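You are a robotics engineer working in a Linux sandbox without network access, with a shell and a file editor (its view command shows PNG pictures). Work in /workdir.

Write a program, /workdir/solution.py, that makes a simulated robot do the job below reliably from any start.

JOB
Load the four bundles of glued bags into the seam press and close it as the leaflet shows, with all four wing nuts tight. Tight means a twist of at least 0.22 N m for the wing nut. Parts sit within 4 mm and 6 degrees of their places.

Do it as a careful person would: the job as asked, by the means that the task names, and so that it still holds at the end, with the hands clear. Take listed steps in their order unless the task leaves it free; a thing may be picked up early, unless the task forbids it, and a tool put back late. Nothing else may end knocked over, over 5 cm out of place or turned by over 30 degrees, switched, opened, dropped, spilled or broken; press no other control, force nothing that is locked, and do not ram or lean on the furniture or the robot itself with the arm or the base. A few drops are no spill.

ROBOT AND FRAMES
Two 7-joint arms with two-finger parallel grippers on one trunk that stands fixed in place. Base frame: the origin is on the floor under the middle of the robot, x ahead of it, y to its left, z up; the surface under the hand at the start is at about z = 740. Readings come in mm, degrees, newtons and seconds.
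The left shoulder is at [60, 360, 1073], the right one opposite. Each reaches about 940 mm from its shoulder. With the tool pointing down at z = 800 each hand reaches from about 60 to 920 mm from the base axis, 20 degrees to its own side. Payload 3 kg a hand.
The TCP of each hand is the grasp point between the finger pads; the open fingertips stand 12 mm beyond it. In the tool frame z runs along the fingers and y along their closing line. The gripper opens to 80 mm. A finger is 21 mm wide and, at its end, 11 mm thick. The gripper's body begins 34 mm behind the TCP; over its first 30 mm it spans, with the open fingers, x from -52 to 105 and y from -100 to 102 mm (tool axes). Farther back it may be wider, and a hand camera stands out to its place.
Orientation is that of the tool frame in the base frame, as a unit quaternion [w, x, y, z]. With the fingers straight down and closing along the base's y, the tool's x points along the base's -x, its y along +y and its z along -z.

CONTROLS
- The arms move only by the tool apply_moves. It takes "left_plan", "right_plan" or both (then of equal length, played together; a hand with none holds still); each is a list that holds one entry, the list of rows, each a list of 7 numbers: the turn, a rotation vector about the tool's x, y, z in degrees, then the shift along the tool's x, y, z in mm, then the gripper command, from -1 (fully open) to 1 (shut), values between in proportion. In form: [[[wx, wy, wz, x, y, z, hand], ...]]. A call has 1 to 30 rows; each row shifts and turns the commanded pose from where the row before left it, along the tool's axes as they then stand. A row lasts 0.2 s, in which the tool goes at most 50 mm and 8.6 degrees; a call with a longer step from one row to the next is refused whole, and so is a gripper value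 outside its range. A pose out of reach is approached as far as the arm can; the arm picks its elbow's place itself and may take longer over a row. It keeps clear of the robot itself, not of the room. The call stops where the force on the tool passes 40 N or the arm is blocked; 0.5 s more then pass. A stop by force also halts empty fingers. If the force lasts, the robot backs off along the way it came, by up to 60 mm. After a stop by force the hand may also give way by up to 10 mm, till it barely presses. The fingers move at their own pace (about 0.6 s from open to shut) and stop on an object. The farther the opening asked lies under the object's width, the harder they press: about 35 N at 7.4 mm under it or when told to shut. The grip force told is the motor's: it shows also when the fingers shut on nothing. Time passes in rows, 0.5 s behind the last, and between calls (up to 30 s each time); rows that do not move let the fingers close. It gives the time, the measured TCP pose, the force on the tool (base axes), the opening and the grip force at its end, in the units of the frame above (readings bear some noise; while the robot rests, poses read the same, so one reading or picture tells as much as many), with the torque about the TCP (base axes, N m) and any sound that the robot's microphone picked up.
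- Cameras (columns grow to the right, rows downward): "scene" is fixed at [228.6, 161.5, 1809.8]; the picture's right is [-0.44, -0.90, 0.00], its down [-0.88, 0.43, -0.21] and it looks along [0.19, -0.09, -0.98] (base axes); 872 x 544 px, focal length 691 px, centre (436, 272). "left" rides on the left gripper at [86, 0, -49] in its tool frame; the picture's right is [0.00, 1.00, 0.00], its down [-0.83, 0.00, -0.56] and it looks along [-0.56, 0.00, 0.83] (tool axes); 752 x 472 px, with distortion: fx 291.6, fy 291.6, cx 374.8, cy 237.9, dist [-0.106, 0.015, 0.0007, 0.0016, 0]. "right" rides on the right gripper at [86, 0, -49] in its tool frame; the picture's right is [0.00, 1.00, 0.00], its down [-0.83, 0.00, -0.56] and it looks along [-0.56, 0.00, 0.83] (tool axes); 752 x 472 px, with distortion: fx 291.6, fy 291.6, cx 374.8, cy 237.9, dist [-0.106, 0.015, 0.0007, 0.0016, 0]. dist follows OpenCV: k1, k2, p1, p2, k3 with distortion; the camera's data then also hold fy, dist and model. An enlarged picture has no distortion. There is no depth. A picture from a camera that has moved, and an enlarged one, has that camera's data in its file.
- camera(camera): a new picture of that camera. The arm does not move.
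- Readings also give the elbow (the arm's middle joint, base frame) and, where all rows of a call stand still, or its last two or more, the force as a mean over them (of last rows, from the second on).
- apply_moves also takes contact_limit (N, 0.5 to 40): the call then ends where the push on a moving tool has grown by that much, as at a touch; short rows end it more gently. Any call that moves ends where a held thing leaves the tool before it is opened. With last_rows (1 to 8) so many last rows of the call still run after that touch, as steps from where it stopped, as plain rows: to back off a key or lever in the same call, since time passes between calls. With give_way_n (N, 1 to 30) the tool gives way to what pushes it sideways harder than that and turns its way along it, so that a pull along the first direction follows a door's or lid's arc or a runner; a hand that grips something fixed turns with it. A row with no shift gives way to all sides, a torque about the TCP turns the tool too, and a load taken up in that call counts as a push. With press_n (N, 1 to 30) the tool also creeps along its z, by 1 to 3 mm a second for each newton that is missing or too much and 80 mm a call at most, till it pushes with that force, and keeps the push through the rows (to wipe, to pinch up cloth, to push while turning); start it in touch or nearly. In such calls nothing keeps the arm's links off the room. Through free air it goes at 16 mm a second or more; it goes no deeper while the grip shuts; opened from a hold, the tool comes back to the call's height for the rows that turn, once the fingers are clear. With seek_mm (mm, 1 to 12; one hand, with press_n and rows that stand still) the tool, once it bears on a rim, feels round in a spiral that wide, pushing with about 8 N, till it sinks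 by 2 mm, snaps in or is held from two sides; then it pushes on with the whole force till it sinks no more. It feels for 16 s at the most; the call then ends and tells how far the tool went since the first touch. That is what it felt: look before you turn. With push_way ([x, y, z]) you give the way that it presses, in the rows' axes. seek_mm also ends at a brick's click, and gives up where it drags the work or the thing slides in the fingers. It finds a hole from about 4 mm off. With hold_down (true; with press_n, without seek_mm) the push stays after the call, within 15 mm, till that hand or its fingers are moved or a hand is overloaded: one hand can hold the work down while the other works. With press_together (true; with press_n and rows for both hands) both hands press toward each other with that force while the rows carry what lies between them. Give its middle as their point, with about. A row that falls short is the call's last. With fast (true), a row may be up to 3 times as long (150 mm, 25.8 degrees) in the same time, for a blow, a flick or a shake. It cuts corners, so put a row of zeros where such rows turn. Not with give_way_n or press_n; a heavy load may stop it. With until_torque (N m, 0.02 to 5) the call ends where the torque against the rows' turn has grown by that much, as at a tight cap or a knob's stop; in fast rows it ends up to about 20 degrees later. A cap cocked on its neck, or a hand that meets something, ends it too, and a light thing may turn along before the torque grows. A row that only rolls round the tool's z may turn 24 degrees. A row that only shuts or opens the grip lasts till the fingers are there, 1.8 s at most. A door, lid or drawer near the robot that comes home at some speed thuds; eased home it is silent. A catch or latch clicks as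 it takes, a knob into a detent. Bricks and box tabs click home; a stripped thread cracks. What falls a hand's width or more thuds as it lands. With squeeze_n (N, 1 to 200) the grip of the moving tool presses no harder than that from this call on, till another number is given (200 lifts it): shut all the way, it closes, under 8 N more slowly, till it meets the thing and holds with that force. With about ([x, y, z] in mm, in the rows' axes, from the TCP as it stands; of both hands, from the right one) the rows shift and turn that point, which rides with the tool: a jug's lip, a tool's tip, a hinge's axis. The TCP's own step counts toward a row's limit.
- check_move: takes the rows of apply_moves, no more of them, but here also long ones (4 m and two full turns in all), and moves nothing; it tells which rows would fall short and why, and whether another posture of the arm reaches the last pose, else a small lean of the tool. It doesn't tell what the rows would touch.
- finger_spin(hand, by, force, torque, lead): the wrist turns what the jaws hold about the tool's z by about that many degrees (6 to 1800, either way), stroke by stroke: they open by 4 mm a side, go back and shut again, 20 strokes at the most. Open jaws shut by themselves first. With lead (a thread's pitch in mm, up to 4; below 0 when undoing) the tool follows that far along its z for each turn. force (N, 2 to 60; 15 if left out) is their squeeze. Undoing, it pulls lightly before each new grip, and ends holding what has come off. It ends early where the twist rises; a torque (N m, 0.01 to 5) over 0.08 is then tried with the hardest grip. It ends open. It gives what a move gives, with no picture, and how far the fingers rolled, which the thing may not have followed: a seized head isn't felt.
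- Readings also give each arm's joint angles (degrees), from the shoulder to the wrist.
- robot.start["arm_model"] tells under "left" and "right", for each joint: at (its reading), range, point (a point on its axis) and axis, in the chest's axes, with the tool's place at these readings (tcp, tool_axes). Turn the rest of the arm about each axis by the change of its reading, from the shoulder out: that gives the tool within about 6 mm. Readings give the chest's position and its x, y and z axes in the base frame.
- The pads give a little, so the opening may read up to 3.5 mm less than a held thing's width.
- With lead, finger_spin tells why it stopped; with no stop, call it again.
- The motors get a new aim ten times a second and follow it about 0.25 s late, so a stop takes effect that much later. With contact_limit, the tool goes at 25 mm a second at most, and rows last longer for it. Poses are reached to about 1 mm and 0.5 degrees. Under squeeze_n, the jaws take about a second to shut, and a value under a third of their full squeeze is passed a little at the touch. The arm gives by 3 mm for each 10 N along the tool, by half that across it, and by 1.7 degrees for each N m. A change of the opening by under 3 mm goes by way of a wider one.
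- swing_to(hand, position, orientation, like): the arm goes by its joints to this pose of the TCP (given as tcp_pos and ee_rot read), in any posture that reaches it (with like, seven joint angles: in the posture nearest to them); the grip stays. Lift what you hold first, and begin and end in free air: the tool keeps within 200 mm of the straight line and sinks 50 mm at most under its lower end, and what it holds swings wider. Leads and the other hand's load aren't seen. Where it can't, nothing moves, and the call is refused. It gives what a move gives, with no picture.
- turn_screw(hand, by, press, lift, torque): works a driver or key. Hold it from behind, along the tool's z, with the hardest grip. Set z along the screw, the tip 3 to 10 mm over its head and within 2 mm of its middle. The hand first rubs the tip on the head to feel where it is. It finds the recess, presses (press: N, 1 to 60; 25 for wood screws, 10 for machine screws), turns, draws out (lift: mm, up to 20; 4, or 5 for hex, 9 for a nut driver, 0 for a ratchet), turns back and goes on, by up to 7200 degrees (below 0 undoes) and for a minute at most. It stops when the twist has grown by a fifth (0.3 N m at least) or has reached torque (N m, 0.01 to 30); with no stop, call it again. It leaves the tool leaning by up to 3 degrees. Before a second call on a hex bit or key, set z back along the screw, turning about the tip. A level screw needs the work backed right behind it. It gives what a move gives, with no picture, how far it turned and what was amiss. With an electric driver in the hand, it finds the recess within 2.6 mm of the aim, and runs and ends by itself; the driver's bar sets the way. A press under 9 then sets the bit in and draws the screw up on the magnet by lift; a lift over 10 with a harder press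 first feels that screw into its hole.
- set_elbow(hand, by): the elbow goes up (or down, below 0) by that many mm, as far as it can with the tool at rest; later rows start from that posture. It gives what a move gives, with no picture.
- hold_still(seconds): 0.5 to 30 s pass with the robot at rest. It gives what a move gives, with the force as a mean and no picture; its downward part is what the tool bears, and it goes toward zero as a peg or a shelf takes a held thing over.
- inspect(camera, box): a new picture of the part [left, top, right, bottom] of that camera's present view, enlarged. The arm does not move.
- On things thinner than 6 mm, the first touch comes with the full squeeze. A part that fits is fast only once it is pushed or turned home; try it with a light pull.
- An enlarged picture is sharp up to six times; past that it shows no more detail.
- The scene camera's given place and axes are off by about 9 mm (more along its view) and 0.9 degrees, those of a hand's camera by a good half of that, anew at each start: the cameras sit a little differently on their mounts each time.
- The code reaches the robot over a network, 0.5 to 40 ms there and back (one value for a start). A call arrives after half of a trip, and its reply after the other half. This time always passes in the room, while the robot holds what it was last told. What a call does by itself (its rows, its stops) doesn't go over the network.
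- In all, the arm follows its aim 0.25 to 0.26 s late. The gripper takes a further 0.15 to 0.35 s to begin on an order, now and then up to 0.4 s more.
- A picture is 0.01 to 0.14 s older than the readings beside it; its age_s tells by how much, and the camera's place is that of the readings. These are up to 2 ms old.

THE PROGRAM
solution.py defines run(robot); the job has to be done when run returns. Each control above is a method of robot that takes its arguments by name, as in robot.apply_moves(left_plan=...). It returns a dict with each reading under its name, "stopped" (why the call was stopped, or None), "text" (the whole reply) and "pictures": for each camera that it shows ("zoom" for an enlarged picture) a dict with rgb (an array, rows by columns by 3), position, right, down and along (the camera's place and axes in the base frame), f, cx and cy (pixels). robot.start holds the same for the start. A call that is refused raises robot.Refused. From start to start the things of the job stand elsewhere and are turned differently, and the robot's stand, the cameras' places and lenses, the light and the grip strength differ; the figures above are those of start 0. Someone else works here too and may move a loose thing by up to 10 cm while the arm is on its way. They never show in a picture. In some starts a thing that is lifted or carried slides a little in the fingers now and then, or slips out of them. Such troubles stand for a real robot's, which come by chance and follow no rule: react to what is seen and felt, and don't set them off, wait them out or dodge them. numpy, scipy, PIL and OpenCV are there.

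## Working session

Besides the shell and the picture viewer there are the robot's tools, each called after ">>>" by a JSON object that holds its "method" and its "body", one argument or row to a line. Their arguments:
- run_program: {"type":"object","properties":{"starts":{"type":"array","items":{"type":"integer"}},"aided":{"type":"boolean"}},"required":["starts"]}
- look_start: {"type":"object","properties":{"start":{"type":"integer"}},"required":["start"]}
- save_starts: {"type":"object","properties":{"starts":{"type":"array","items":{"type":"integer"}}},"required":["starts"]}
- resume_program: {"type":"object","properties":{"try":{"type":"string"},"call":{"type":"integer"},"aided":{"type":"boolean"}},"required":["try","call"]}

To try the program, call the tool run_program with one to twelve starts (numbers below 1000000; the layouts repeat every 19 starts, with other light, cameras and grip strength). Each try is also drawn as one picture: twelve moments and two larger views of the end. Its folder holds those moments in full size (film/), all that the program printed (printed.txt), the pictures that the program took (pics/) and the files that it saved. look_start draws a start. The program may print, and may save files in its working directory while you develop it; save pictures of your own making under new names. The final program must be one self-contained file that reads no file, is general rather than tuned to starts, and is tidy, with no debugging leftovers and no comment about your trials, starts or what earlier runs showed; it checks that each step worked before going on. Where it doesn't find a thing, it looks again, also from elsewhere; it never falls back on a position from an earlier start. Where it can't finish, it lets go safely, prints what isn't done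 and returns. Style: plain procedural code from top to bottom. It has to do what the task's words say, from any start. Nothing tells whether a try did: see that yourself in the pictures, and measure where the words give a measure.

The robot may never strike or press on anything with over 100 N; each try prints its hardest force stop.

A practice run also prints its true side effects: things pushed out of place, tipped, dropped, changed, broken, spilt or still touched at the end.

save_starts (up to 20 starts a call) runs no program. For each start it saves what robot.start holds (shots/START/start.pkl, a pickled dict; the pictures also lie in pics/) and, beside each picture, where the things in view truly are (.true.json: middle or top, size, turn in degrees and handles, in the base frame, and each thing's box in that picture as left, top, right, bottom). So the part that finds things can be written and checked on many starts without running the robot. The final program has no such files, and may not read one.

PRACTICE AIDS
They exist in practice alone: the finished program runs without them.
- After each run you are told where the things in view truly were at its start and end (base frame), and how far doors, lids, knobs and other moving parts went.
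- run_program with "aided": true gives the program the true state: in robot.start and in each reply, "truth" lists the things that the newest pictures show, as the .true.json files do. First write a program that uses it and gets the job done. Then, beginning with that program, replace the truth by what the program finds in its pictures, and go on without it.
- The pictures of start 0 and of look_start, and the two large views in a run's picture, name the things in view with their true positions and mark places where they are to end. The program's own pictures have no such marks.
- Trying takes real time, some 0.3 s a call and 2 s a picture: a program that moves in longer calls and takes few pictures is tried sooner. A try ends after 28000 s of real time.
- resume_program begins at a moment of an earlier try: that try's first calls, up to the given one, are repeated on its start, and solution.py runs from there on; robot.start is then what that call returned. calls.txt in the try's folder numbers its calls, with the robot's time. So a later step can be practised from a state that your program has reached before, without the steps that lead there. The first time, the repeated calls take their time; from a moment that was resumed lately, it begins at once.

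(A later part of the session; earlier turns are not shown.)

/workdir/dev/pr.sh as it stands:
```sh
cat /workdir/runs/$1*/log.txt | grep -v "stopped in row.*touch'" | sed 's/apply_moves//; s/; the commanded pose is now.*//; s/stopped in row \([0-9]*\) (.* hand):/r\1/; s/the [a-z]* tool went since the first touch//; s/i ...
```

>>> {"method": "run_program", "body": {
  "starts": [77,78,80,81,82,83,84,85,86,87,88,89]
}}

```text
start 77: the program ran to its end; ended at 2194 s after 1005 calls; force stops 0; side effects: none; picture: runs/048_start77/film.png
truly, at the start (base frame, mm): press bed middle [396.0, 135.0, 794.0], turned 91.0 degrees; glued sleeve bundle middle [315.0, -221.0, 749.0], turned -95.0 degrees; glued sleeve bundle middle [406.0, -205.0, 749.0], turned -88.0 degrees; thin middle board middle [342.0, 435.0, 748.0], turned -96.0 degrees; glued sleeve bundle middle [495.0, -222.0, 749.0], turned -82.0 degrees; glued sleeve bundle middle [597.0, -249.0, 749.0], turned 98.0 degrees; green top board middle [532.0, 479.0, 756.0], turned -96.0 degrees; clamp bar middle [521.0, 96.0, 746.0], turned 3.0 degrees; clamp bar middle [602.0, -28.0, 746.0], turned 23.0 degrees; thick washer middle [567.0, 150.0, 744.0], turned -84.0 degrees; thick washer middle [656.0, 310.0, 744.0], turned -162.0 degrees; thick washer middle [522.0, -72.0, 744.0], turned -158.0 degrees; thick washer middle [663.0, 203.0, 744.0], turned 26.0 degrees; wing nut middle [603.0, 206.0, 751.0], turned 166.0 degrees; wing nut middle [718.0, -197.0, 751.0], turned 59.0 degrees; wing nut middle [585.0, 105.0, 751.0], turned 2.0 degrees
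truly, at the end (base frame, mm): press bed middle [393.0, 131.0, 794.0], turned 92.0 degrees; thin middle board middle [394.0, 131.0, 790.0], turned -88.0 degrees; green top board middle [395.0, 130.0, 821.0], turned -88.0 degrees; clamp bar middle [396.0, 33.0, 823.0], turned 92.0 degrees; clamp bar middle [390.0, 230.0, 823.0], turned 92.0 degrees; thick washer middle [334.0, 230.0, 834.0], turned -86.0 degrees; thick washer middle [341.0, 30.0, 834.0], turned -159.0 degrees; thick washer middle [453.0, 34.0, 833.0], turned -157.0 degrees; thick washer middle [446.0, 233.0, 834.0], turned 6.0 degrees; wing nut middle [452.0, 33.0, 849.0], turned 90.0 degrees; wing nut middle [334.0, 229.0, 849.0], turned 161.0 degrees; wing nut middle [340.0, 30.0, 849.0], turned -70.0 degrees; wing nut middle [446.0, 233.0, 850.0], turned 105.0 degrees
The wing nut was not gripped; looking again.
real 3384 MB 240 cpu 108
The press is loaded and closed, and all four wing nuts are tight.

start 78: the program ran to its end; ended at 2057 s after 1011 calls; force stops 0; side effects: none; picture: runs/048_start78/film.png
truly, at the start (base frame, mm): press bed middle [328.0, 54.0, 794.0], turned -90.0 degrees; glued sleeve bundle middle [284.0, -248.0, 749.0], turned -93.0 degrees; glued sleeve bundle middle [360.0, -235.0, 749.0], turned -90.0 degrees; thin middle board middle [332.0, 327.0, 748.0], turned -95.0 degrees; glued sleeve bundle middle [482.0, -237.0, 749.0], turned -64.0 degrees; glued sleeve bundle middle [591.0, -284.0, 749.0], turned -89.0 degrees; green top board middle [519.0, 373.0, 756.0], turned 89.0 degrees; clamp bar middle [451.0, 39.0, 746.0], turned 3.0 degrees; clamp bar middle [561.0, 23.0, 746.0], turned -10.0 degrees; thick washer middle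 [216.0, 158.0, 744.0], turned -106.0 degrees; thick washer middle [607.0, 132.0, 744.0], turned -56.0 degrees; thick washer middle [317.0, -127.0, 744.0], turned 11.0 degrees; thick washer middle [377.0, -116.0, 744.0], turned 3.0 degrees; wing nut middle [502.0, 87.0, 751.0], turned 88.0 degrees; wing nut middle [582.0, -165.0, 751.0], turned -38.0 degrees; wing nut middle [465.0, 190.0, 751.0], turned 37.0 degrees
truly, at the end (base frame, mm): press bed middle [328.0, 48.0, 794.0], turned -93.0 degrees; thin middle board middle [329.0, 50.0, 790.0], turned -92.0 degrees; green top board middle [329.0, 48.0, 822.0], turned 87.0 degrees; clamp bar middle [333.0, 148.0, 824.0], turned 87.0 degrees; clamp bar middle [324.0, -50.0, 824.0], turned -93.0 degrees; thick washer middle [277.0, 150.0, 834.0], turned -26.0 degrees; thick washer middle [268.0, -49.0, 834.0], turned -100.0 degrees; thick washer middle [388.0, 145.0, 834.0], turned 2.0 degrees; thick washer middle [379.0, -53.0, 834.0], turned 44.0 degrees; wing nut middle [276.0, 151.0, 850.0], turned 133.0 degrees; wing nut middle [379.0, -54.0, 850.0], turned 91.0 degrees; wing nut middle [267.0, -49.0, 850.0], turned 169.0 degrees; wing nut middle [388.0, 146.0, 850.0], turned -147.0 degrees
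The wing nut is out of reach for this grip; looking again.
real 2682 MB 240 cpu 116
The press is loaded and closed, and all four wing nuts are tight.

start 80: the program ran to its end; ended at 1814 s after 900 calls; force stops 0; side effects: none; picture: runs/048_start80/film.png
truly, at the start (base frame, mm): press bed middle [383.0, -10.0, 794.0], turned -90.0 degrees; glued sleeve bundle middle [304.0, -358.0, 749.0], turned -98.0 degrees; glued sleeve bundle middle [419.0, -329.0, 749.0], turned -96.0 degrees; thin middle board middle [371.0, 311.0, 748.0], turned -79.0 degrees; glued sleeve bundle middle [510.0, -278.0, 749.0], turned -88.0 degrees; glued sleeve bundle middle [603.0, -297.0, 749.0], turned -90.0 degrees; green top board middle [657.0, 359.0, 756.0], turned -38.0 degrees; clamp bar middle [522.0, 85.0, 746.0], turned -3.0 degrees; clamp bar middle [568.0, -10.0, 746.0], turned 0.0 degrees; thick washer middle [636.0, 11.0, 744.0], turned 175.0 degrees; thick washer middle [267.0, -28.0, 744.0], turned -52.0 degrees; thick washer middle [643.0, -30.0, 744.0], turned 83.0 degrees; thick washer middle [571.0, 164.0, 744.0], turned -147.0 degrees; wing nut middle [503.0, -77.0, 751.0], turned 109.0 degrees; wing nut middle [635.0, 73.0, 751.0], turned 177.0 degrees; wing nut middle [617.0, -166.0, 751.0], turned -104.0 degrees
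truly, at the end (base frame, mm): press bed middle [380.0, -11.0, 794.0], turned -91.0 degrees; thin middle board middle [381.0, -11.0, 790.0], turned -91.0 degrees; green top board middle [381.0, -11.0, 822.0], turned -91.0 degrees; clamp bar middle [379.0, -111.0, 824.0], turned -91.0 degrees; clamp bar middle [382.0, 89.0, 824.0], turned 89.0 degrees; thick washer middle [323.0, -110.0, 834.0], turned 163.0 degrees; thick washer middle [326.0, 90.0, 834.0], turned -92.0 degrees; thick washer middle [438.0, 88.0, 834.0], turned 88.0 degrees; thick washer middle [434.0, -112.0, 834.0], turned -146.0 degrees; wing nut middle [434.0, -113.0, 850.0], turned -20.0 degrees; wing nut middle [322.0, -110.0, 850.0], turned -139.0 degrees; wing nut middle [326.0, 90.0, 850.0], turned 112.0 degrees; wing nut middle [438.0, 87.0, 850.0], turned -74.0 degrees
The top board is not where it was seen; looking again.
real 2477 MB 240 cpu 99
The press is loaded and closed, and all four wing nuts are tight.

start 81: the program ran to its end; ended at 2138 s after 1145 calls; force stops 0; side effects: none; picture: runs/048_start81/film.png
truly, at the start (base frame, mm): press bed middle [330.0, 4.0, 794.0], turned -89.0 degrees; glued sleeve bundle middle [286.0, -385.0, 749.0], turned -90.0 degrees; glued sleeve bundle middle [363.0, -311.0, 749.0], turned -88.0 degrees; thin middle board middle [300.0, 285.0, 748.0], turned -87.0 degrees; glued sleeve bundle middle [454.0, -281.0, 749.0], turned -88.0 degrees; glued sleeve bundle middle [529.0, -281.0, 749.0], turned -91.0 degrees; green top board middle [493.0, 295.0, 756.0], turned -92.0 degrees; clamp bar middle [495.0, 62.0, 746.0], turned 25.0 degrees; clamp bar middle [530.0, -131.0, 746.0], turned -77.0 degrees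; thick washer middle [489.0, -41.0, 744.0], turned -96.0 degrees; thick washer middle [670.0, -288.0, 744.0], turned 137.0 degrees; thick washer middle [593.0, -302.0, 744.0], turned -75.0 degrees; wing nut middle [568.0, 15.0, 751.0], turned -109.0 degrees; wing nut middle [586.0, 111.0, 751.0], turned 52.0 degrees; wing nut middle [604.0, 269.0, 751.0], turned -81.0 degrees; wing nut middle [589.0, -64.0, 751.0], turned -95.0 degrees
truly, at the end (base frame, mm): press bed middle [331.0, 3.0, 794.0], turned -89.0 degrees; thin middle board middle [332.0, 3.0, 790.0], turned -89.0 degrees; green top board middle [332.0, 3.0, 822.0], turned -89.0 degrees; clamp bar middle [334.0, -95.0, 824.0], turned 91.0 degrees; clamp bar middle [330.0, 104.0, 824.0], turned -89.0 degrees; thick washer middle [385.0, 104.0, 834.0], turned 55.0 degrees; thick washer middle [277.0, -97.0, 834.0], turned -94.0 degrees; thick washer middle [389.0, -95.0, 834.0], turned 126.0 degrees; thick washer middle [273.0, 102.0, 834.0], turned -82.0 degrees; wing nut middle [389.0, -96.0, 850.0], turned -115.0 degrees; wing nut middle [385.0, 104.0, 850.0], turned 119.0 degrees; wing nut middle [277.0, -98.0, 850.0], turned -47.0 degrees; wing nut middle [273.0, 102.0, 850.0], turned -167.0 degrees
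The top board slipped out of the fingers; looking again.
The washer does not go onto its stud; looking again.
The washer is not where it was seen; looking again.
The wing nut slipped out of the fingers; looking again.
The wing nut slipped out of the fingers; looking again.
real 2961 MB 240 cpu 198
The press is loaded and closed, and all four wing nuts are tight.

start 82: the program ran to its end; ended at 3380 s after 2180 calls; force stops 1, the hardest at 40 N; side effects: none; picture: runs/048_start82/film.png
truly, at the start (base frame, mm): press bed middle [386.0, -1.0, 794.0], turned -82.0 degrees; glued sleeve bundle middle [312.0, -284.0, 749.0], turned -78.0 degrees; glued sleeve bundle middle [414.0, -403.0, 749.0], turned -98.0 degrees; thin middle board middle [365.0, 311.0, 748.0], turned -90.0 degrees; glued sleeve bundle middle [511.0, -312.0, 749.0], turned 92.0 degrees; glued sleeve bundle middle [584.0, -285.0, 749.0], turned -90.0 degrees; green top board middle [537.0, 310.0, 756.0], turned -90.0 degrees; clamp bar middle [514.0, -31.0, 746.0], turned -1.0 degrees; clamp bar middle [563.0, -58.0, 746.0], turned 177.0 degrees; thick washer middle [540.0, 143.0, 744.0], turned 159.0 degrees; thick washer middle [692.0, 207.0, 744.0], turned 149.0 degrees; thick washer middle [520.0, -195.0, 744.0], turned -33.0 degrees; thick washer middle [573.0, -174.0, 744.0], turned -13.0 degrees; wing nut middle [655.0, -78.0, 751.0], turned -70.0 degrees; wing nut middle [630.0, 141.0, 751.0], turned -17.0 degrees; wing nut middle [625.0, 39.0, 751.0], turned -78.0 degrees
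truly, at the end (base frame, mm): press bed middle [609.0, -182.0, 794.0], turned -144.0 degrees; thin middle board middle [608.0, -182.0, 790.0], turned -144.0 degrees; green top board middle [608.0, -181.0, 822.0], turned -144.0 degrees; clamp bar middle [527.0, -241.0, 824.0], turned -144.0 degrees; clamp bar middle [689.0, -124.0, 824.0], turned -144.0 degrees; thick washer middle [722.0, -169.0, 834.0], turned 97.0 degrees; thick washer middle [657.0, -77.0, 834.0], turned 88.0 degrees; thick washer middle [560.0, -285.0, 834.0], turned -91.0 degrees; thick washer middle [495.0, -195.0, 834.0], turned -80.0 degrees; wing nut middle [657.0, -78.0, 857.0], turned -73.0 degrees; wing nut middle [634.0, 140.0, 751.0], turned -15.0 degrees; wing nut middle [625.0, 38.0, 751.0], turned -78.0 degrees; wing nut middle [560.0, -286.0, 850.0], turned -122.0 degrees; press leaflet middle [854.0, -63.0, 873.0], turned -90.0 degrees
The washer is not where it was seen; looking again.
The wing nut did not take the thread; looking again.
The wing nut could not be reached: the hand was stopped; looking again.
The wing nut could not be reached: the hand was stopped; looking again.
The wing nut was not put in: the stud is not where it was seen; looking again.
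The wing nut was not put in: the stud is not where it was seen; looking again.
The wing nut was not put in: the stud is not where it was seen; looking again.
The wing nut was not put in: the stud is not where it was seen; looking again.
The wing nut was not put in: the stud is not where it was seen; looking again.
The wing nut was not put in: the stud is not where it was seen; looking again.
The wing nut was not put in: the stud is not where it was seen; looking again.
The wing nut was not put in: the stud is not where it was seen; looking again.
The wing nut is not where it was seen; looking again.
The wing nut could not be reached: the hand was stopped; looking again.
The wing nut could not be reached: the hand was stopped; looking again.
ABORT
real 5201 MB 445 cpu 1363
Not done: 3 x wing nut to put in, 4 x wing nut to tighten.

start 83: the program ran to its end; ended at 2034 s after 1027 calls; force stops 0; side effects: none; picture: runs/048_start83/film.png
truly, at the start (base frame, mm): press bed middle [375.0, -56.0, 794.0], turned 92.0 degrees; glued sleeve bundle middle [300.0, -286.0, 749.0], turned -91.0 degrees; glued sleeve bundle middle [403.0, -298.0, 749.0], turned -97.0 degrees; thin middle board middle [342.0, 316.0, 748.0], turned -91.0 degrees; glued sleeve bundle middle [493.0, -302.0, 749.0], turned -96.0 degrees; glued sleeve bundle middle [594.0, -291.0, 749.0], turned -93.0 degrees; green top board middle [561.0, 314.0, 756.0], turned -93.0 degrees; clamp bar middle [514.0, -67.0, 746.0], turned -7.0 degrees; clamp bar middle [569.0, -14.0, 746.0], turned 4.0 degrees; thick washer middle [629.0, -56.0, 744.0], turned -106.0 degrees; thick washer middle [581.0, -151.0, 744.0], turned -62.0 degrees; thick washer middle [263.0, -91.0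, 744.0], turned 4.0 degrees; thick washer middle [651.0, -108.0, 744.0], turned -165.0 degrees; wing nut middle [595.0, 124.0, 751.0], turned 57.0 degrees; wing nut middle [671.0, -244.0, 751.0], turned -63.0 degrees; wing nut middle [765.0, -261.0, 751.0], turned -16.0 degrees
truly, at the end (base frame, mm): press bed middle [371.0, -56.0, 794.0], turned 92.0 degrees; thin middle board middle [371.0, -56.0, 790.0], turned -88.0 degrees; green top board middle [371.0, -55.0, 822.0], turned -88.0 degrees; clamp bar middle [376.0, -155.0, 824.0], turned -88.0 degrees; clamp bar middle [369.0, 44.0, 824.0], turned -88.0 degrees; thick washer middle [424.0, 46.0, 834.0], turned -114.0 degrees; thick washer middle [431.0, -153.0, 834.0], turned -57.0 degrees; thick washer middle [312.0, 41.0, 834.0], turned -41.0 degrees; thick washer middle [319.0, -157.0, 834.0], turned -142.0 degrees; wing nut middle [312.0, 42.0, 850.0], turned 121.0 degrees; wing nut middle [319.0, -158.0, 850.0], turned 130.0 degrees; wing nut middle [424.0, 46.0, 850.0], turned 165.0 degrees; wing nut middle [431.0, -154.0, 850.0], turned 134.0 degrees
The washer is not where it was seen; looking again.
real 2637 MB 239 cpu 131
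The press is loaded and closed, and all four wing nuts are tight.

start 84: the program ran to its end; ended at 836 s after 604 calls; force stops 0; side effects: none; picture: runs/048_start84/film.png
truly, at the start (base frame, mm): press bed middle [397.0, -9.0, 794.0], turned -88.0 degrees; glued sleeve bundle middle [316.0, -251.0, 749.0], turned -97.0 degrees; glued sleeve bundle middle [414.0, -244.0, 749.0], turned -93.0 degrees; thin middle board middle [357.0, 277.0, 748.0], turned -84.0 degrees; glued sleeve bundle middle [529.0, -288.0, 749.0], turned -85.0 degrees; glued sleeve bundle middle [681.0, -360.0, 749.0], turned -100.0 degrees; green top board middle [546.0, 288.0, 756.0], turned -91.0 degrees; clamp bar middle [513.0, -10.0, 746.0], turned 0.0 degrees; clamp bar middle [278.0, -67.0, 746.0], turned -2.0 degrees; thick washer middle [641.0, 120.0, 744.0], turned -133.0 degrees; thick washer middle [276.0, 98.0, 744.0], turned -30.0 degrees; thick washer middle [669.0, 15.0, 744.0], turned 123.0 degrees; thick washer middle [567.0, -127.0, 744.0], turned 73.0 degrees; wing nut middle [664.0, 275.0, 751.0], turned 17.0 degrees; wing nut middle [618.0, -39.0, 751.0], turned -102.0 degrees; wing nut middle [582.0, 82.0, 751.0], turned 33.0 degrees
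truly, at the end (base frame, mm): press bed middle [397.0, -9.0, 794.0], turned -88.0 degrees; thin middle board middle [396.0, -10.0, 790.0], turned -88.0 degrees; green top board middle [397.0, -10.0, 822.0], turned -88.0 degrees; clamp bar middle [393.0, 92.0, 824.0], turned -88.0 degrees; clamp bar middle [278.0, -67.0, 746.0], turned -2.0 degrees; thick washer middle [641.0, 120.0, 744.0], turned -133.0 degrees; thick washer middle [540.0, 123.0, 744.0], turned -74.0 degrees; thick washer middle [669.0, 15.0, 744.0], turned 123.0 degrees; thick washer middle [567.0, -127.0, 744.0], turned 73.0 degrees; wing nut middle [664.0, 275.0, 751.0], turned 17.0 degrees; wing nut middle [618.0, -39.0, 751.0], turned -102.0 degrees; wing nut middle [582.0, 82.0, 751.0], turned 33.0 degrees; wing nut middle [612.0, -213.0, 751.0], turned 82.0 degrees
The bundle slipped out of the fingers; looking again.
The bundle slipped out of the fingers; looking again.
real 1244 MB 240 cpu 224
Not done: 1 x clamp bar to put in, 4 x washer to put in, 4 x wing nut to put in, 4 x wing nut to tighten.

start 85: the program ran to its end; ended at 1666 s after 825 calls; force stops 0; side effects: none; picture: runs/048_start85/film.png
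truly, at the start (base frame, mm): press bed middle [383.0, 12.0, 794.0], turned 83.0 degrees; glued sleeve bundle middle [307.0, -375.0, 749.0], turned -69.0 degrees; glued sleeve bundle middle [410.0, -285.0, 749.0], turned -90.0 degrees; thin middle board middle [360.0, 327.0, 748.0], turned -97.0 degrees; glued sleeve bundle middle [521.0, -317.0, 749.0], turned -92.0 degrees; glued sleeve bundle middle [635.0, -343.0, 749.0], turned 105.0 degrees; green top board middle [638.0, 348.0, 756.0], turned 175.0 degrees; clamp bar middle [515.0, -57.0, 746.0], turned 0.0 degrees; clamp bar middle [581.0, -5.0, 746.0], turned 10.0 degrees; thick washer middle [610.0, -215.0, 744.0], turned -39.0 degrees; thick washer middle [501.0, 206.0, 744.0], turned 166.0 degrees; thick washer middle [310.0, -243.0, 744.0], turned 145.0 degrees; thick washer middle [487.0, -198.0, 744.0], turned 130.0 degrees; wing nut middle [600.0, 136.0, 751.0], turned 145.0 degrees; wing nut middle [654.0, 7.0, 751.0], turned -17.0 degrees; wing nut middle [575.0, -169.0, 751.0], turned -165.0 degrees
truly, at the end (base frame, mm): press bed middle [377.0, 13.0, 794.0], turned 81.0 degrees; thin middle board middle [378.0, 13.0, 790.0], turned -99.0 degrees; green top board middle [377.0, 15.0, 822.0], turned 82.0 degrees; clamp bar middle [363.0, -85.0, 824.0], turned 82.0 degrees; clamp bar middle [393.0, 112.0, 824.0], turned 81.0 degrees; thick washer middle [307.0, -76.0, 834.0], turned -46.0 degrees; thick washer middle [447.0, 103.0, 834.0], turned 157.0 degrees; thick washer middle [337.0, 121.0, 834.0], turned 148.0 degrees; thick washer middle [418.0, -93.0, 834.0], turned 128.0 degrees; wing nut middle [337.0, 121.0, 850.0], turned 5.0 degrees; wing nut middle [307.0, -77.0, 850.0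], turned 54.0 degrees; wing nut middle [417.0, -94.0, 850.0], turned -135.0 degrees; wing nut middle [448.0, 104.0, 850.0], turned 174.0 degrees
real 2345 MB 239 cpu 84
The press is loaded and closed, and all four wing nuts are tight.

start 86: the program ran to its end; ended at 2544 s after 1253 calls; force stops 0; side effects: none; picture: runs/048_start86/film.png
truly, at the start (base frame, mm): press bed middle [393.0, -4.0, 794.0], turned -92.0 degrees; glued sleeve bundle middle [323.0, -263.0, 749.0], turned -93.0 degrees; glued sleeve bundle middle [422.0, -325.0, 749.0], turned -87.0 degrees; thin middle board middle [381.0, 311.0, 748.0], turned -90.0 degrees; glued sleeve bundle middle [500.0, -282.0, 749.0], turned -89.0 degrees; glued sleeve bundle middle [724.0, -347.0, 749.0], turned 64.0 degrees; green top board middle [561.0, 316.0, 756.0], turned 95.0 degrees; clamp bar middle [523.0, 0.0, 746.0], turned -1.0 degrees; clamp bar middle [569.0, -36.0, 746.0], turned -2.0 degrees; thick washer middle [271.0, 118.0, 744.0], turned -177.0 degrees; thick washer middle [629.0, 48.0, 744.0], turned -142.0 degrees; thick washer middle [399.0, -191.0, 744.0], turned 17.0 degrees; thick washer middle [524.0, -116.0, 744.0], turned 88.0 degrees; wing nut middle [606.0, 107.0, 751.0], turned -137.0 degrees; wing nut middle [633.0, 0.0, 751.0], turned 159.0 degrees; wing nut middle [598.0, -198.0, 751.0], turned 125.0 degrees
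truly, at the end (base frame, mm): press bed middle [393.0, 2.0, 794.0], turned -92.0 degrees; glued sleeve bundle middle [356.0, 2.0, 796.0], turned -92.0 degrees; thin middle board middle [393.0, 1.0, 790.0], turned -92.0 degrees; green top board middle [394.0, 2.0, 821.0], turned 88.0 degrees; clamp bar middle [389.0, -97.0, 823.0], turned -92.0 degrees; clamp bar middle [397.0, 102.0, 823.0], turned 88.0 degrees; thick washer middle [334.0, -95.0, 834.0], turned 179.0 degrees; thick washer middle [445.0, -99.0, 834.0], turned -140.0 degrees; thick washer middle [453.0, 99.0, 834.0], turned 20.0 degrees; thick washer middle [341.0, 104.0, 834.0], turned 92.0 degrees; wing nut middle [341.0, 104.0, 850.0], turned -66.0 degrees; wing nut middle [453.0, 100.0, 849.0], turned 84.0 degrees; wing nut middle [445.0, -100.0, 849.0], turned 168.0 degrees; wing nut middle [333.0, -96.0, 850.0], turned 27.0 degrees
The clamp bar does not go onto the studs; looking again.
The clamp bar does not go onto the studs; looking again.
The clamp bar does not go onto the studs; looking again.
The wing nut was not gripped; looking again.
real 3402 MB 239 cpu 127
The press is loaded and closed, and all four wing nuts are tight.

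start 87: the program ran to its end; ended at 2148 s after 1128 calls; force stops 0; side effects: none; picture: runs/048_start87/film.png
truly, at the start (base frame, mm): press bed middle [421.0, 129.0, 794.0], turned -90.0 degrees; glued sleeve bundle middle [355.0, -132.0, 749.0], turned -98.0 degrees; glued sleeve bundle middle [462.0, -266.0, 749.0], turned 88.0 degrees; thin middle board middle [412.0, 434.0, 748.0], turned -92.0 degrees; glued sleeve bundle middle [548.0, -128.0, 749.0], turned -87.0 degrees; glued sleeve bundle middle [636.0, -232.0, 749.0], turned 92.0 degrees; green top board middle [596.0, 434.0, 756.0], turned -89.0 degrees; clamp bar middle [551.0, 127.0, 746.0], turned -6.0 degrees; clamp bar middle [622.0, 103.0, 746.0], turned -15.0 degrees; thick washer middle [599.0, 271.0, 744.0], turned 42.0 degrees; thick washer middle [538.0, 276.0, 744.0], turned 129.0 degrees; thick washer middle [712.0, -27.0, 744.0], turned -101.0 degrees; thick washer middle [473.0, -98.0, 744.0], turned -170.0 degrees; wing nut middle [707.0, 244.0, 751.0], turned -160.0 degrees; wing nut middle [653.0, 249.0, 751.0], turned 86.0 degrees; wing nut middle [698.0, 86.0, 751.0], turned 46.0 degrees
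truly, at the end (base frame, mm): press bed middle [417.0, 131.0, 794.0], turned -91.0 degrees; thin middle board middle [417.0, 132.0, 790.0], turned -91.0 degrees; green top board middle [418.0, 131.0, 821.0], turned -91.0 degrees; clamp bar middle [418.0, 232.0, 823.0], turned 89.0 degrees; clamp bar middle [416.0, 32.0, 823.0], turned -91.0 degrees; thick washer middle [359.0, 33.0, 834.0], turned 42.0 degrees; thick washer middle [471.0, 31.0, 834.0], turned 124.0 degrees; thick washer middle [474.0, 231.0, 834.0], turned -82.0 degrees; thick washer middle [362.0, 232.0, 834.0], turned -167.0 degrees; wing nut middle [359.0, 32.0, 849.0], turned 54.0 degrees; wing nut middle [362.0, 232.0, 850.0], turned 133.0 degrees; wing nut middle [474.0, 231.0, 849.0], turned -20.0 degrees; wing nut middle [471.0, 31.0, 849.0], turned -170.0 degrees
The bundle is not where it was seen; looking again.
The middle board slipped out of the fingers; looking again.
The bundle slipped out of the fingers; looking again.
The clamp bar slipped out of the fingers; looking again.
The clamp bar does not go down to its place; looking again.
The wing nut slipped out of the fingers; looking again.
real 3116 MB 240 cpu 176
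The press is loaded and closed, and all four wing nuts are tight.

start 88: the program ran to its end; ended at 1913 s after 967 calls; force stops 0; side effects: none; picture: runs/048_start88/film.png
truly, at the start (base frame, mm): press bed middle [446.0, 43.0, 794.0], turned -90.0 degrees; glued sleeve bundle middle [352.0, -196.0, 749.0], turned -89.0 degrees; glued sleeve bundle middle [466.0, -219.0, 749.0], turned -91.0 degrees; thin middle board middle [412.0, 316.0, 748.0], turned -86.0 degrees; glued sleeve bundle middle [544.0, -198.0, 749.0], turned -91.0 degrees; glued sleeve bundle middle [676.0, -165.0, 749.0], turned -177.0 degrees; green top board middle [620.0, 402.0, 756.0], turned -80.0 degrees; clamp bar middle [567.0, 94.0, 746.0], turned 8.0 degrees; clamp bar middle [622.0, 134.0, 746.0], turned 3.0 degrees; thick washer middle [335.0, 95.0, 744.0], turned -98.0 degrees; thick washer middle [698.0, 65.0, 744.0], turned 54.0 degrees; thick washer middle [652.0, -273.0, 744.0], turned -7.0 degrees; thick washer middle [643.0, -29.0, 744.0], turned -93.0 degrees; wing nut middle [657.0, -79.0, 751.0], turned 11.0 degrees; wing nut middle [686.0, 213.0, 751.0], turned -58.0 degrees; wing nut middle [732.0, -292.0, 751.0], turned -78.0 degrees
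truly, at the end (base frame, mm): press bed middle [447.0, 47.0, 794.0], turned -88.0 degrees; thin middle board middle [447.0, 46.0, 790.0], turned -87.0 degrees; green top board middle [448.0, 47.0, 821.0], turned -88.0 degrees; clamp bar middle [444.0, 147.0, 823.0], turned 92.0 degrees; clamp bar middle [451.0, -53.0, 823.0], turned -88.0 degrees; thick washer middle [388.0, 144.0, 834.0], turned -147.0 degrees; thick washer middle [498.0, 149.0, 833.0], turned 46.0 degrees; thick washer middle [507.0, -50.0, 833.0], turned -9.0 degrees; thick washer middle [395.0, -54.0, 834.0], turned -99.0 degrees; wing nut middle [387.0, 144.0, 850.0], turned 126.0 degrees; wing nut middle [499.0, 149.0, 849.0], turned -12.0 degrees; wing nut middle [395.0, -55.0, 849.0], turned -61.0 degrees; wing nut middle [507.0, -51.0, 849.0], turned 126.0 degrees
The bundle is not where it was seen; looking again.
real 2891 MB 255 cpu 127
The press is loaded and closed, and all four wing nuts are tight.

start 89: the program ran to its end; ended at 1975 s after 981 calls; force stops 0; side effects: none; picture: runs/048_start89/film.png
truly, at the start (base frame, mm): press bed middle [356.0, -50.0, 794.0], turned -90.0 degrees; glued sleeve bundle middle [321.0, -297.0, 749.0], turned -91.0 degrees; glued sleeve bundle middle [429.0, -283.0, 749.0], turned -94.0 degrees; thin middle board middle [357.0, 309.0, 748.0], turned -88.0 degrees; glued sleeve bundle middle [507.0, -266.0, 749.0], turned 90.0 degrees; glued sleeve bundle middle [706.0, -327.0, 749.0], turned 148.0 degrees; green top board middle [546.0, 354.0, 756.0], turned -85.0 degrees; clamp bar middle [477.0, 15.0, 746.0], turned -6.0 degrees; clamp bar middle [548.0, 44.0, 746.0], turned 12.0 degrees; thick washer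 middle [326.0, 127.0, 744.0], turned 74.0 degrees; thick washer middle [495.0, 177.0, 744.0], turned -67.0 degrees; thick washer middle [536.0, -85.0, 744.0], turned -176.0 degrees; thick washer middle [562.0, -301.0, 744.0], turned 93.0 degrees; wing nut middle [648.0, 74.0, 751.0], turned -119.0 degrees; wing nut middle [414.0, 138.0, 751.0], turned 66.0 degrees; wing nut middle [552.0, -148.0, 751.0], turned -61.0 degrees
truly, at the end (base frame, mm): press bed middle [351.0, -46.0, 794.0], turned -88.0 degrees; thin middle board middle [351.0, -46.0, 790.0], turned -88.0 degrees; green top board middle [351.0, -46.0, 822.0], turned -88.0 degrees; clamp bar middle [347.0, 54.0, 824.0], turned -88.0 degrees; clamp bar middle [356.0, -145.0, 824.0], turned -88.0 degrees; thick washer middle [411.0, -142.0, 834.0], turned 69.0 degrees; thick washer middle [291.0, 52.0, 834.0], turned -57.0 degrees; thick washer middle [403.0, 56.0, 834.0], turned -168.0 degrees; thick washer middle [299.0, -147.0, 834.0], turned 88.0 degrees; wing nut middle [403.0, 56.0, 850.0], turned -32.0 degrees; wing nut middle [299.0, -148.0, 850.0], turned 160.0 degrees; wing nut middle [411.0, -144.0, 850.0], turned 65.0 degrees; wing nut middle [291.0, 52.0, 850.0], turned -45.0 degrees
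The top board is not where it was seen; looking again.
real 2679 MB 240 cpu 128
The press is loaded and closed, and all four wing nuts are tight.
```

```bash
cd /workdir/dev; bash pr.sh 048_start82 230 | grep -v " spot " | awk '/STEP 13/{f=1} f' | head -90
```

```text
[534 896s] STEP 13
[534 896s] FETCH wing nut right [655.56 -78.45 740.37] rel [ 0. 0. 21.] -50.96 0.0 open 52 cost 0.34
[540 902s] fit right wing nut [ 0.19 1.26 -0.68 0.03 0.01 -0.05] 0.91
[540 902s] gap 17.03
[542 907s] fit right wing nut [ 0.7 -1.49 0.15 -0. -0.01 -0.29] 0.86
[544 912s] opening 40.6 [ 0.1 -0.1 1.1 0.03 0.01 0.04]
[546 915s] in hand [ 0.77 -0.11 -0.82 0.6 0.04 0.01] 0.92
[549 925s] press right [-1.79 1.01 1.82 -0.03 -0.03 -0.04] 0.84
[551 928s] in hand [-0.03 -0.47 -0.14 -0.22 -0.12 -0.06] 0.87
[551 928s] stud [0.87 0.96 0.36] 0.94
[553 933s] touch -3.8 [ 0.2 1. 1.2 -0.01 0.02 0. ]
[554 938s] * [': [0.2, 0.7, -0.1]', 'r5 sank
[556 946s] turned 224.19 5.17 [ 1.5 4.8 2.3 -0.16 0.05 -0.01]
The wing nut did not take the thread; looking again.
[559 956s] * ['r25 the force on the tool passed its limit at 40 N (the readings are from after the stop)
[569 972s] press left [ 0.13 -0.02 -0.03 0. 0. 0.05] 0.0
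[570 972s] press left [-4.53 0.86 0.02 0.01 -0.1 -1.41] 0.13
[571 972s] press left [ 0.49 -0.69 -0.19 0.01 -0.02 0.84] 0.07
[572 972s] press left [ 1.58 -0.51 -0.24 0.01 0.01 0.86] 0.06
[583 972s] survey left {'wing nut': 1} 3
[587 1000s] press right [0. 0. 0. 0. 0. 0.] 0.0
[588 1000s] press right [-5.32 -0. -0.98 -0.01 -0.01 0.44] 0.07
[589 1000s] press right [1.61 0.06 0.07 0. 0.01 0.42] 0.06
[590 1000s] press right [ 2.08 -0.75 0.09 0.01 0.01 0.35] 0.06
[592 1000s] survey right {} 3
[598 1011s] press left [-0.88 -1. 0.13 0.01 -0. 0.21] 0.0
[599 1011s] press left [ 0.09 0.1 -0.08 0. -0.02 0.81] 0.07
[600 1011s] press left [-0.63 -0.05 0.09 0.01 -0.01 0.81] 0.08
[601 1011s] press left [-1.06 0.05 -0.02 0. -0.03 0.82] 0.07
[614 1011s] survey left {'wing nut': 1} 4
[620 1046s] press right [0. 0. 0. 0. 0. 0.] 0.0
[621 1046s] press right [ 0.66 0.73 -0.47 -0.05 0.03 0.45] 0.1
[622 1046s] press right [ 5.35 -1.71 -0.06 0.01 0.05 0.48] 0.09
[623 1046s] press right [-0.1 -1.28 -0.13 -0.02 -0.01 0.43] 0.08
[637 1046s] survey right {'wing nut': 1} 4
[643 1078s] press left [-0. 0.16 0.01 -0. -0. 0.05] 0.0
[644 1078s] press left [0. 0. 0. 0. 0. 0.] 0.0
[645 1078s] press left [0. 0. 0. 0. 0. 0.] 0.0
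[646 1078s] press left [0. 0. 0. 0. 0. 0.] 0.0
[653 1078s] survey left {} 4
[659 1092s] press right [0. 0. 0. 0. 0. 0.] 0.0
[660 1092s] press right [0. 0. 0. 0. 0. 0.] 0.0
[661 1092s] press right [0. 0. 0. 0. 0. 0.] 0.0
[662 1092s] press right [0. 0. 0. 0. 0. 0.] 0.0
[677 1092s] survey right {'wing nut': 1} 4
[677 1092s] FETCH wing nut right [626.37 37.5 739.21] rel [ 0. 0. 21.] -68.14 0.0 open 52 cost 0.5
[682 1117s] fit right wing nut [ 1.22 -0.37 -0.47 0.01 -0.01 -0.58] 0.92
[682 1117s] gap 21.6
[684 1122s] fit right wing nut [ 1.29 0.48 -0.35 0. -0. -0.04] 0.87
[685 1124s] blocked [-1.17 -0.59 24.66 -1.98 0.26 0.28] [-0.8 0.8 0.6 -0.23 -0.05 -0.03]
The wing nut could not be reached: the hand was stopped; looking again.
[694 1138s] press left [-0.12 -0.52 0.01 0.01 -0. 0.19] 0.0
[695 1138s] press left [ 4.21 -6.03 0.64 0.09 0.04 0.28] 0.15
[696 1138s] press left [-0.09 -0.55 -0.04 0.01 -0.02 1. ] 0.05
[697 1138s] press left [ 0.37 -0.4 0.12 0.01 -0.01 1.03] 0.07
[700 1138s] survey left {} 0
[704 1147s] press right [0. 0. 0. 0. 0. 0.] 0.0
[705 1147s] press right [-0.4 -0.93 -0.08 0.01 -0.02 0.51] 0.08
[706 1147s] press right [ 2.74 -0.93 0.41 0.02 -0.01 0.48] 0.07
[707 1147s] press right [ 3.28 -0.69 0.03 0.01 0.06 -1.55] 0.07
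[718 1147s] survey right {'wing nut': 1} 1
[724 1174s] press left [-0.58 -0.75 0.09 0.01 -0. 0.19] 0.0
[725 1174s] press left [-3.33 0.03 0.14 -0.01 -0.04 0.81] 0.06
[726 1174s] press left [ 0.13 0. 0.07 0. -0.01 0.77] 0.07
[727 1174s] press left [-0.2 0.06 0.13 0.01 -0.02 0.8 ] 0.08
[739 1174s] survey left {'wing nut': 1} 2
[745 1203s] press right [0. 0. 0. 0. 0. 0.] 0.0
[746 1203s] press right [ 1.33 0.38 -0.23 -0.04 0.02 0.53] 0.09
[747 1203s] press right [ 4.76 2.77 0.14 -0.04 0.07 0.16] 0.09
[748 1203s] press right [-2.32 -1.71 -0.2 -0.01 -0.03 0.55] 0.08
[761 1203s] survey right {'wing nut': 1} 3
[767 1233s] press left [-0. -0.01 -0. 0. 0. -0. ] 0.0
[768 1233s] press left [0. 0. 0. 0. 0. 0.] 0.0
[769 1233s] press left [0. 0. 0. 0. 0. 0.] 0.0
[770 1233s] press left [0. 0. 0. 0. 0. 0.] 0.0
[773 1233s] survey left {} 3
[779 1247s] press right [0. 0. 0. 0. 0. 0.] 0.0
[780 1247s] press right [0. 0. 0. 0. 0. 0.] 0.0
[781 1247s] press right [0. 0. 0. 0. 0. 0.] 0.0
[782 1247s] press right [0. 0. 0. 0. 0. 0.] 0.0
[796 1247s] survey right {'wing nut': 1} 3
[796 1247s] FETCH wing nut left [625.5 39.22 738.42] rel [ 0. 0. 21.] -93.85 0.0 open 52 cost 0.75
[803 1278s] fit left wing nut [-0.81 1.76 0.6 -0.06 -0.01 0.24] 0.84
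[803 1278s] gap 16.75
[804 1283s] blocked [-0.12 -2. 41.24 1.4 -0.2 -0.23] [-0.4 0.1 0.9 -0.12 -0.07 -0.06]
The wing nut could not be reached: the hand was stopped; looking again.
[811 1293s] press left [-0.31 -0.04 0.06 -0. -0. -0.07] 0.0
[812 1293s] press left [ 1.28 -0.25 0.01 0.06 0.04 0.42] 0.14
[813 1293s] press left [-0.07 0.29 0.03 -0.01 -0.02 0.98] 0.05
[814 1293s] press left [ 1.35 0.27 -0.09 -0.01 -0.01 0.99] 0.05
```

```bash
cd /workdir/dev; bash pr.sh 048_start84 200 | grep -v " spot \| fit \| press \|stroke\| gap \|opening\|in hand\| left [0-9]\|hop \| cal \|stud" | head -70
```

```text
[23 33s] mount left [ 1.37 -3.14 -5.53 -0.17 -0.31 0.43 396.71 -9.55 739.2 91.91] 0.66
[40 61s] mount right [ 2.06 -5.23 3.51 0.42 0.11 -0.09 397.36 -9.15 739.64 91.76] 0.6
[67 70s] survey left {'bundle': 4, 'wing nut': 1} 0
[80 92s] survey right {} 0
[80 92s] STEP 0
[80 92s] SHIFT to [562.94 -16.88 759.5 ] 0.0 part lean 0.0
[80 92s] FETCH clamp bar left [513.01 -11.52 738.3 ] rel [-24. 0. 19.5] -4.17 0.0 open 27.5 cost 9.84
[97 134s] SHIFT to [540. 120. 757.23] 24.0 part lean 0.0
[97 134s] FETCH washer right [275.62 97.24 738.96] rel [ 0. 0. 17.23] 28.23 24.0 open 30.15 cost 3.4
[117 178s] FETCH bundle left [ 412.99 -245.69 740.11] rel [38. -0. 24.] 9.79 0.0 open 65 cost 0.64
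[140 222s] STEP 1
[140 222s] FETCH bundle right [ 527.63 -290.82 739.94] rel [-38. 0. 24.] 46.39 0.0 open 65 cost 0.66
[152 247s] * ['r9 the held thing left the tool
The bundle slipped out of the fingers; looking again.
[167 260s] survey left {} 0
[172 268s] survey right {} 0
[172 268s] FETCH bundle right [ 527.52 -302.3 739.87] rel [-38. 0. 24.] 48.82 0.0 open 65 cost 0.68
[183 293s] * ['r7 the held thing left the tool
The bundle slipped out of the fingers; looking again.
[198 306s] survey left {} 0
[204 316s] survey right {} 0
[204 316s] FETCH bundle right [ 682.32 -361.49 739.74] rel [-38. 0. 24.] 38.79 0.0 open 65 cost 0.71
[226 362s] STEP 2
[226 362s] FETCH middle board right [358.69 276.48 739.69] rel [ 0. 0. 19.5] -14.35 0.0 open 26 cost 0.03
[252 408s] STEP 3
[252 408s] FETCH bundle right [ 533. -304.27 740.25] rel [-8. 0. 24.] 45.88 0.0 open 65 cost 0.07
[275 448s] STEP 4
[275 448s] FETCH bundle left [ 316.73 -250.54 739.7 ] rel [ 8. -0. 24.] 14.57 0.0 open 65 cost 0.07
[298 489s] STEP 5
[298 489s] FETCH top board left [548.5 286.72 740.16] rel [ 0. 0. 26.5] -37.65 0.0 open 26 cost 0.04
[324 533s] STEP 6
[324 533s] FETCH clamp bar right [581.44 -1.31 739.66] rel [45. 0. 14.5] -35.63 0.0 open 34 cost 2.98
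[349 578s] STEP 7
[361 593s] survey left {} 0
[367 601s] survey right {} 0
[377 609s] survey left {} 0
[382 614s] survey right {} 0
[389 621s] survey left {} 0
[395 626s] survey right {} 0
[402 634s] survey left {} 0
[407 638s] survey right {} 0
[414 646s] survey left {} 0
[419 651s] survey right {} 0
[426 659s] survey left {} 0
[431 664s] survey right {} 0
[438 672s] survey left {} 0
[443 676s] survey right {} 0
[450 683s] survey left {} 0
[456 687s] survey right {} 0
[463 694s] survey left {} 0
[468 698s] survey right {} 0
[475 705s] survey left {} 0
[480 709s] survey right {} 0
[487 717s] survey left {} 0
[492 721s] survey right {} 0
[499 727s] survey left {} 0
[504 732s] survey right {} 0
[511 740s] survey left {} 0
[516 744s] survey right {} 0
[523 752s] survey left {} 0
[528 756s] survey right {} 0
[535 763s] survey left {} 0
[540 767s] survey right {} 0
[547 773s] survey left {} 0
[552 776s] survey right {} 0
[559 785s] survey left {} 0
[564 789s] survey right {} 0
[571 797s] survey left {} 0
[576 801s] survey right {} 0
[583 808s] survey left {} 0
```

```bash
cd /workdir/dev; sed -n '550,562p' ../runs/048_start82/calls.txt; grep -n "^\[55[3-9] \|^\[56[0-2] " ../runs/048_start82/log.txt | cut -c1-600; grep -h "turned" ../runs/04[378]_*/log.txt | awk '{print $5}' | sort -n | awk '{a[NR]=$1} END{print NR, a[1],a[2],a[3],a[int(NR/4)],a[int(NR/2)],a[int(NR*.75)],a[NR-2],a[NR-1],a[NR]}'; grep -l "did not take the thread" ../runs/*/printed.txt; python show.py 48.82 551 568 569 >/dev/null
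```

```text
550 928.2 s apply_moves
551 928.2 s inspect
552 930.6 s apply_moves
553 932.8 s apply_moves
554 938.5 s apply_moves
555 945.1 s apply_moves
556 945.8 s apply_moves
557 948.1 s apply_moves
558 950.9 s apply_moves
559 956.3 s apply_moves
560 957.3 s apply_moves
561 958.4 s apply_moves
562 960.1 s apply_moves
312:[553 933s]     * apply_moves ['stopped in row 9 (right hand): touch']
313:[553 933s]   touch -3.8 [ 0.2   1.    1.2  -0.01  0.02  0.  ]
314:[554 938s]     * apply_moves ['the right tool went since the first touch: [0.2, 0.7, -0.1]', 'stopped in row 5 (right hand): it sank and bears again, or is held from two sides; the commanded pose is now the measured one']
315:[556 946s]   turned 224.19 5.17 [ 1.5   4.8   2.3  -0.16  0.05 -0.01]
317:[559 956s]     * apply_moves ['stopped in row 25 (right hand): the force on the tool passed its limit at 40 N (the readings are from after the stop); the commanded pose is now the measured one']
318:[560 957s]     * apply_moves ['stopped in row 3 (right hand): touch']
122 1.57 2.27 2.55 4.97 5.88 6.6 7.7 7.87 8.43
../runs/031_start11/printed.txt
../runs/048_start82/printed.txt
```

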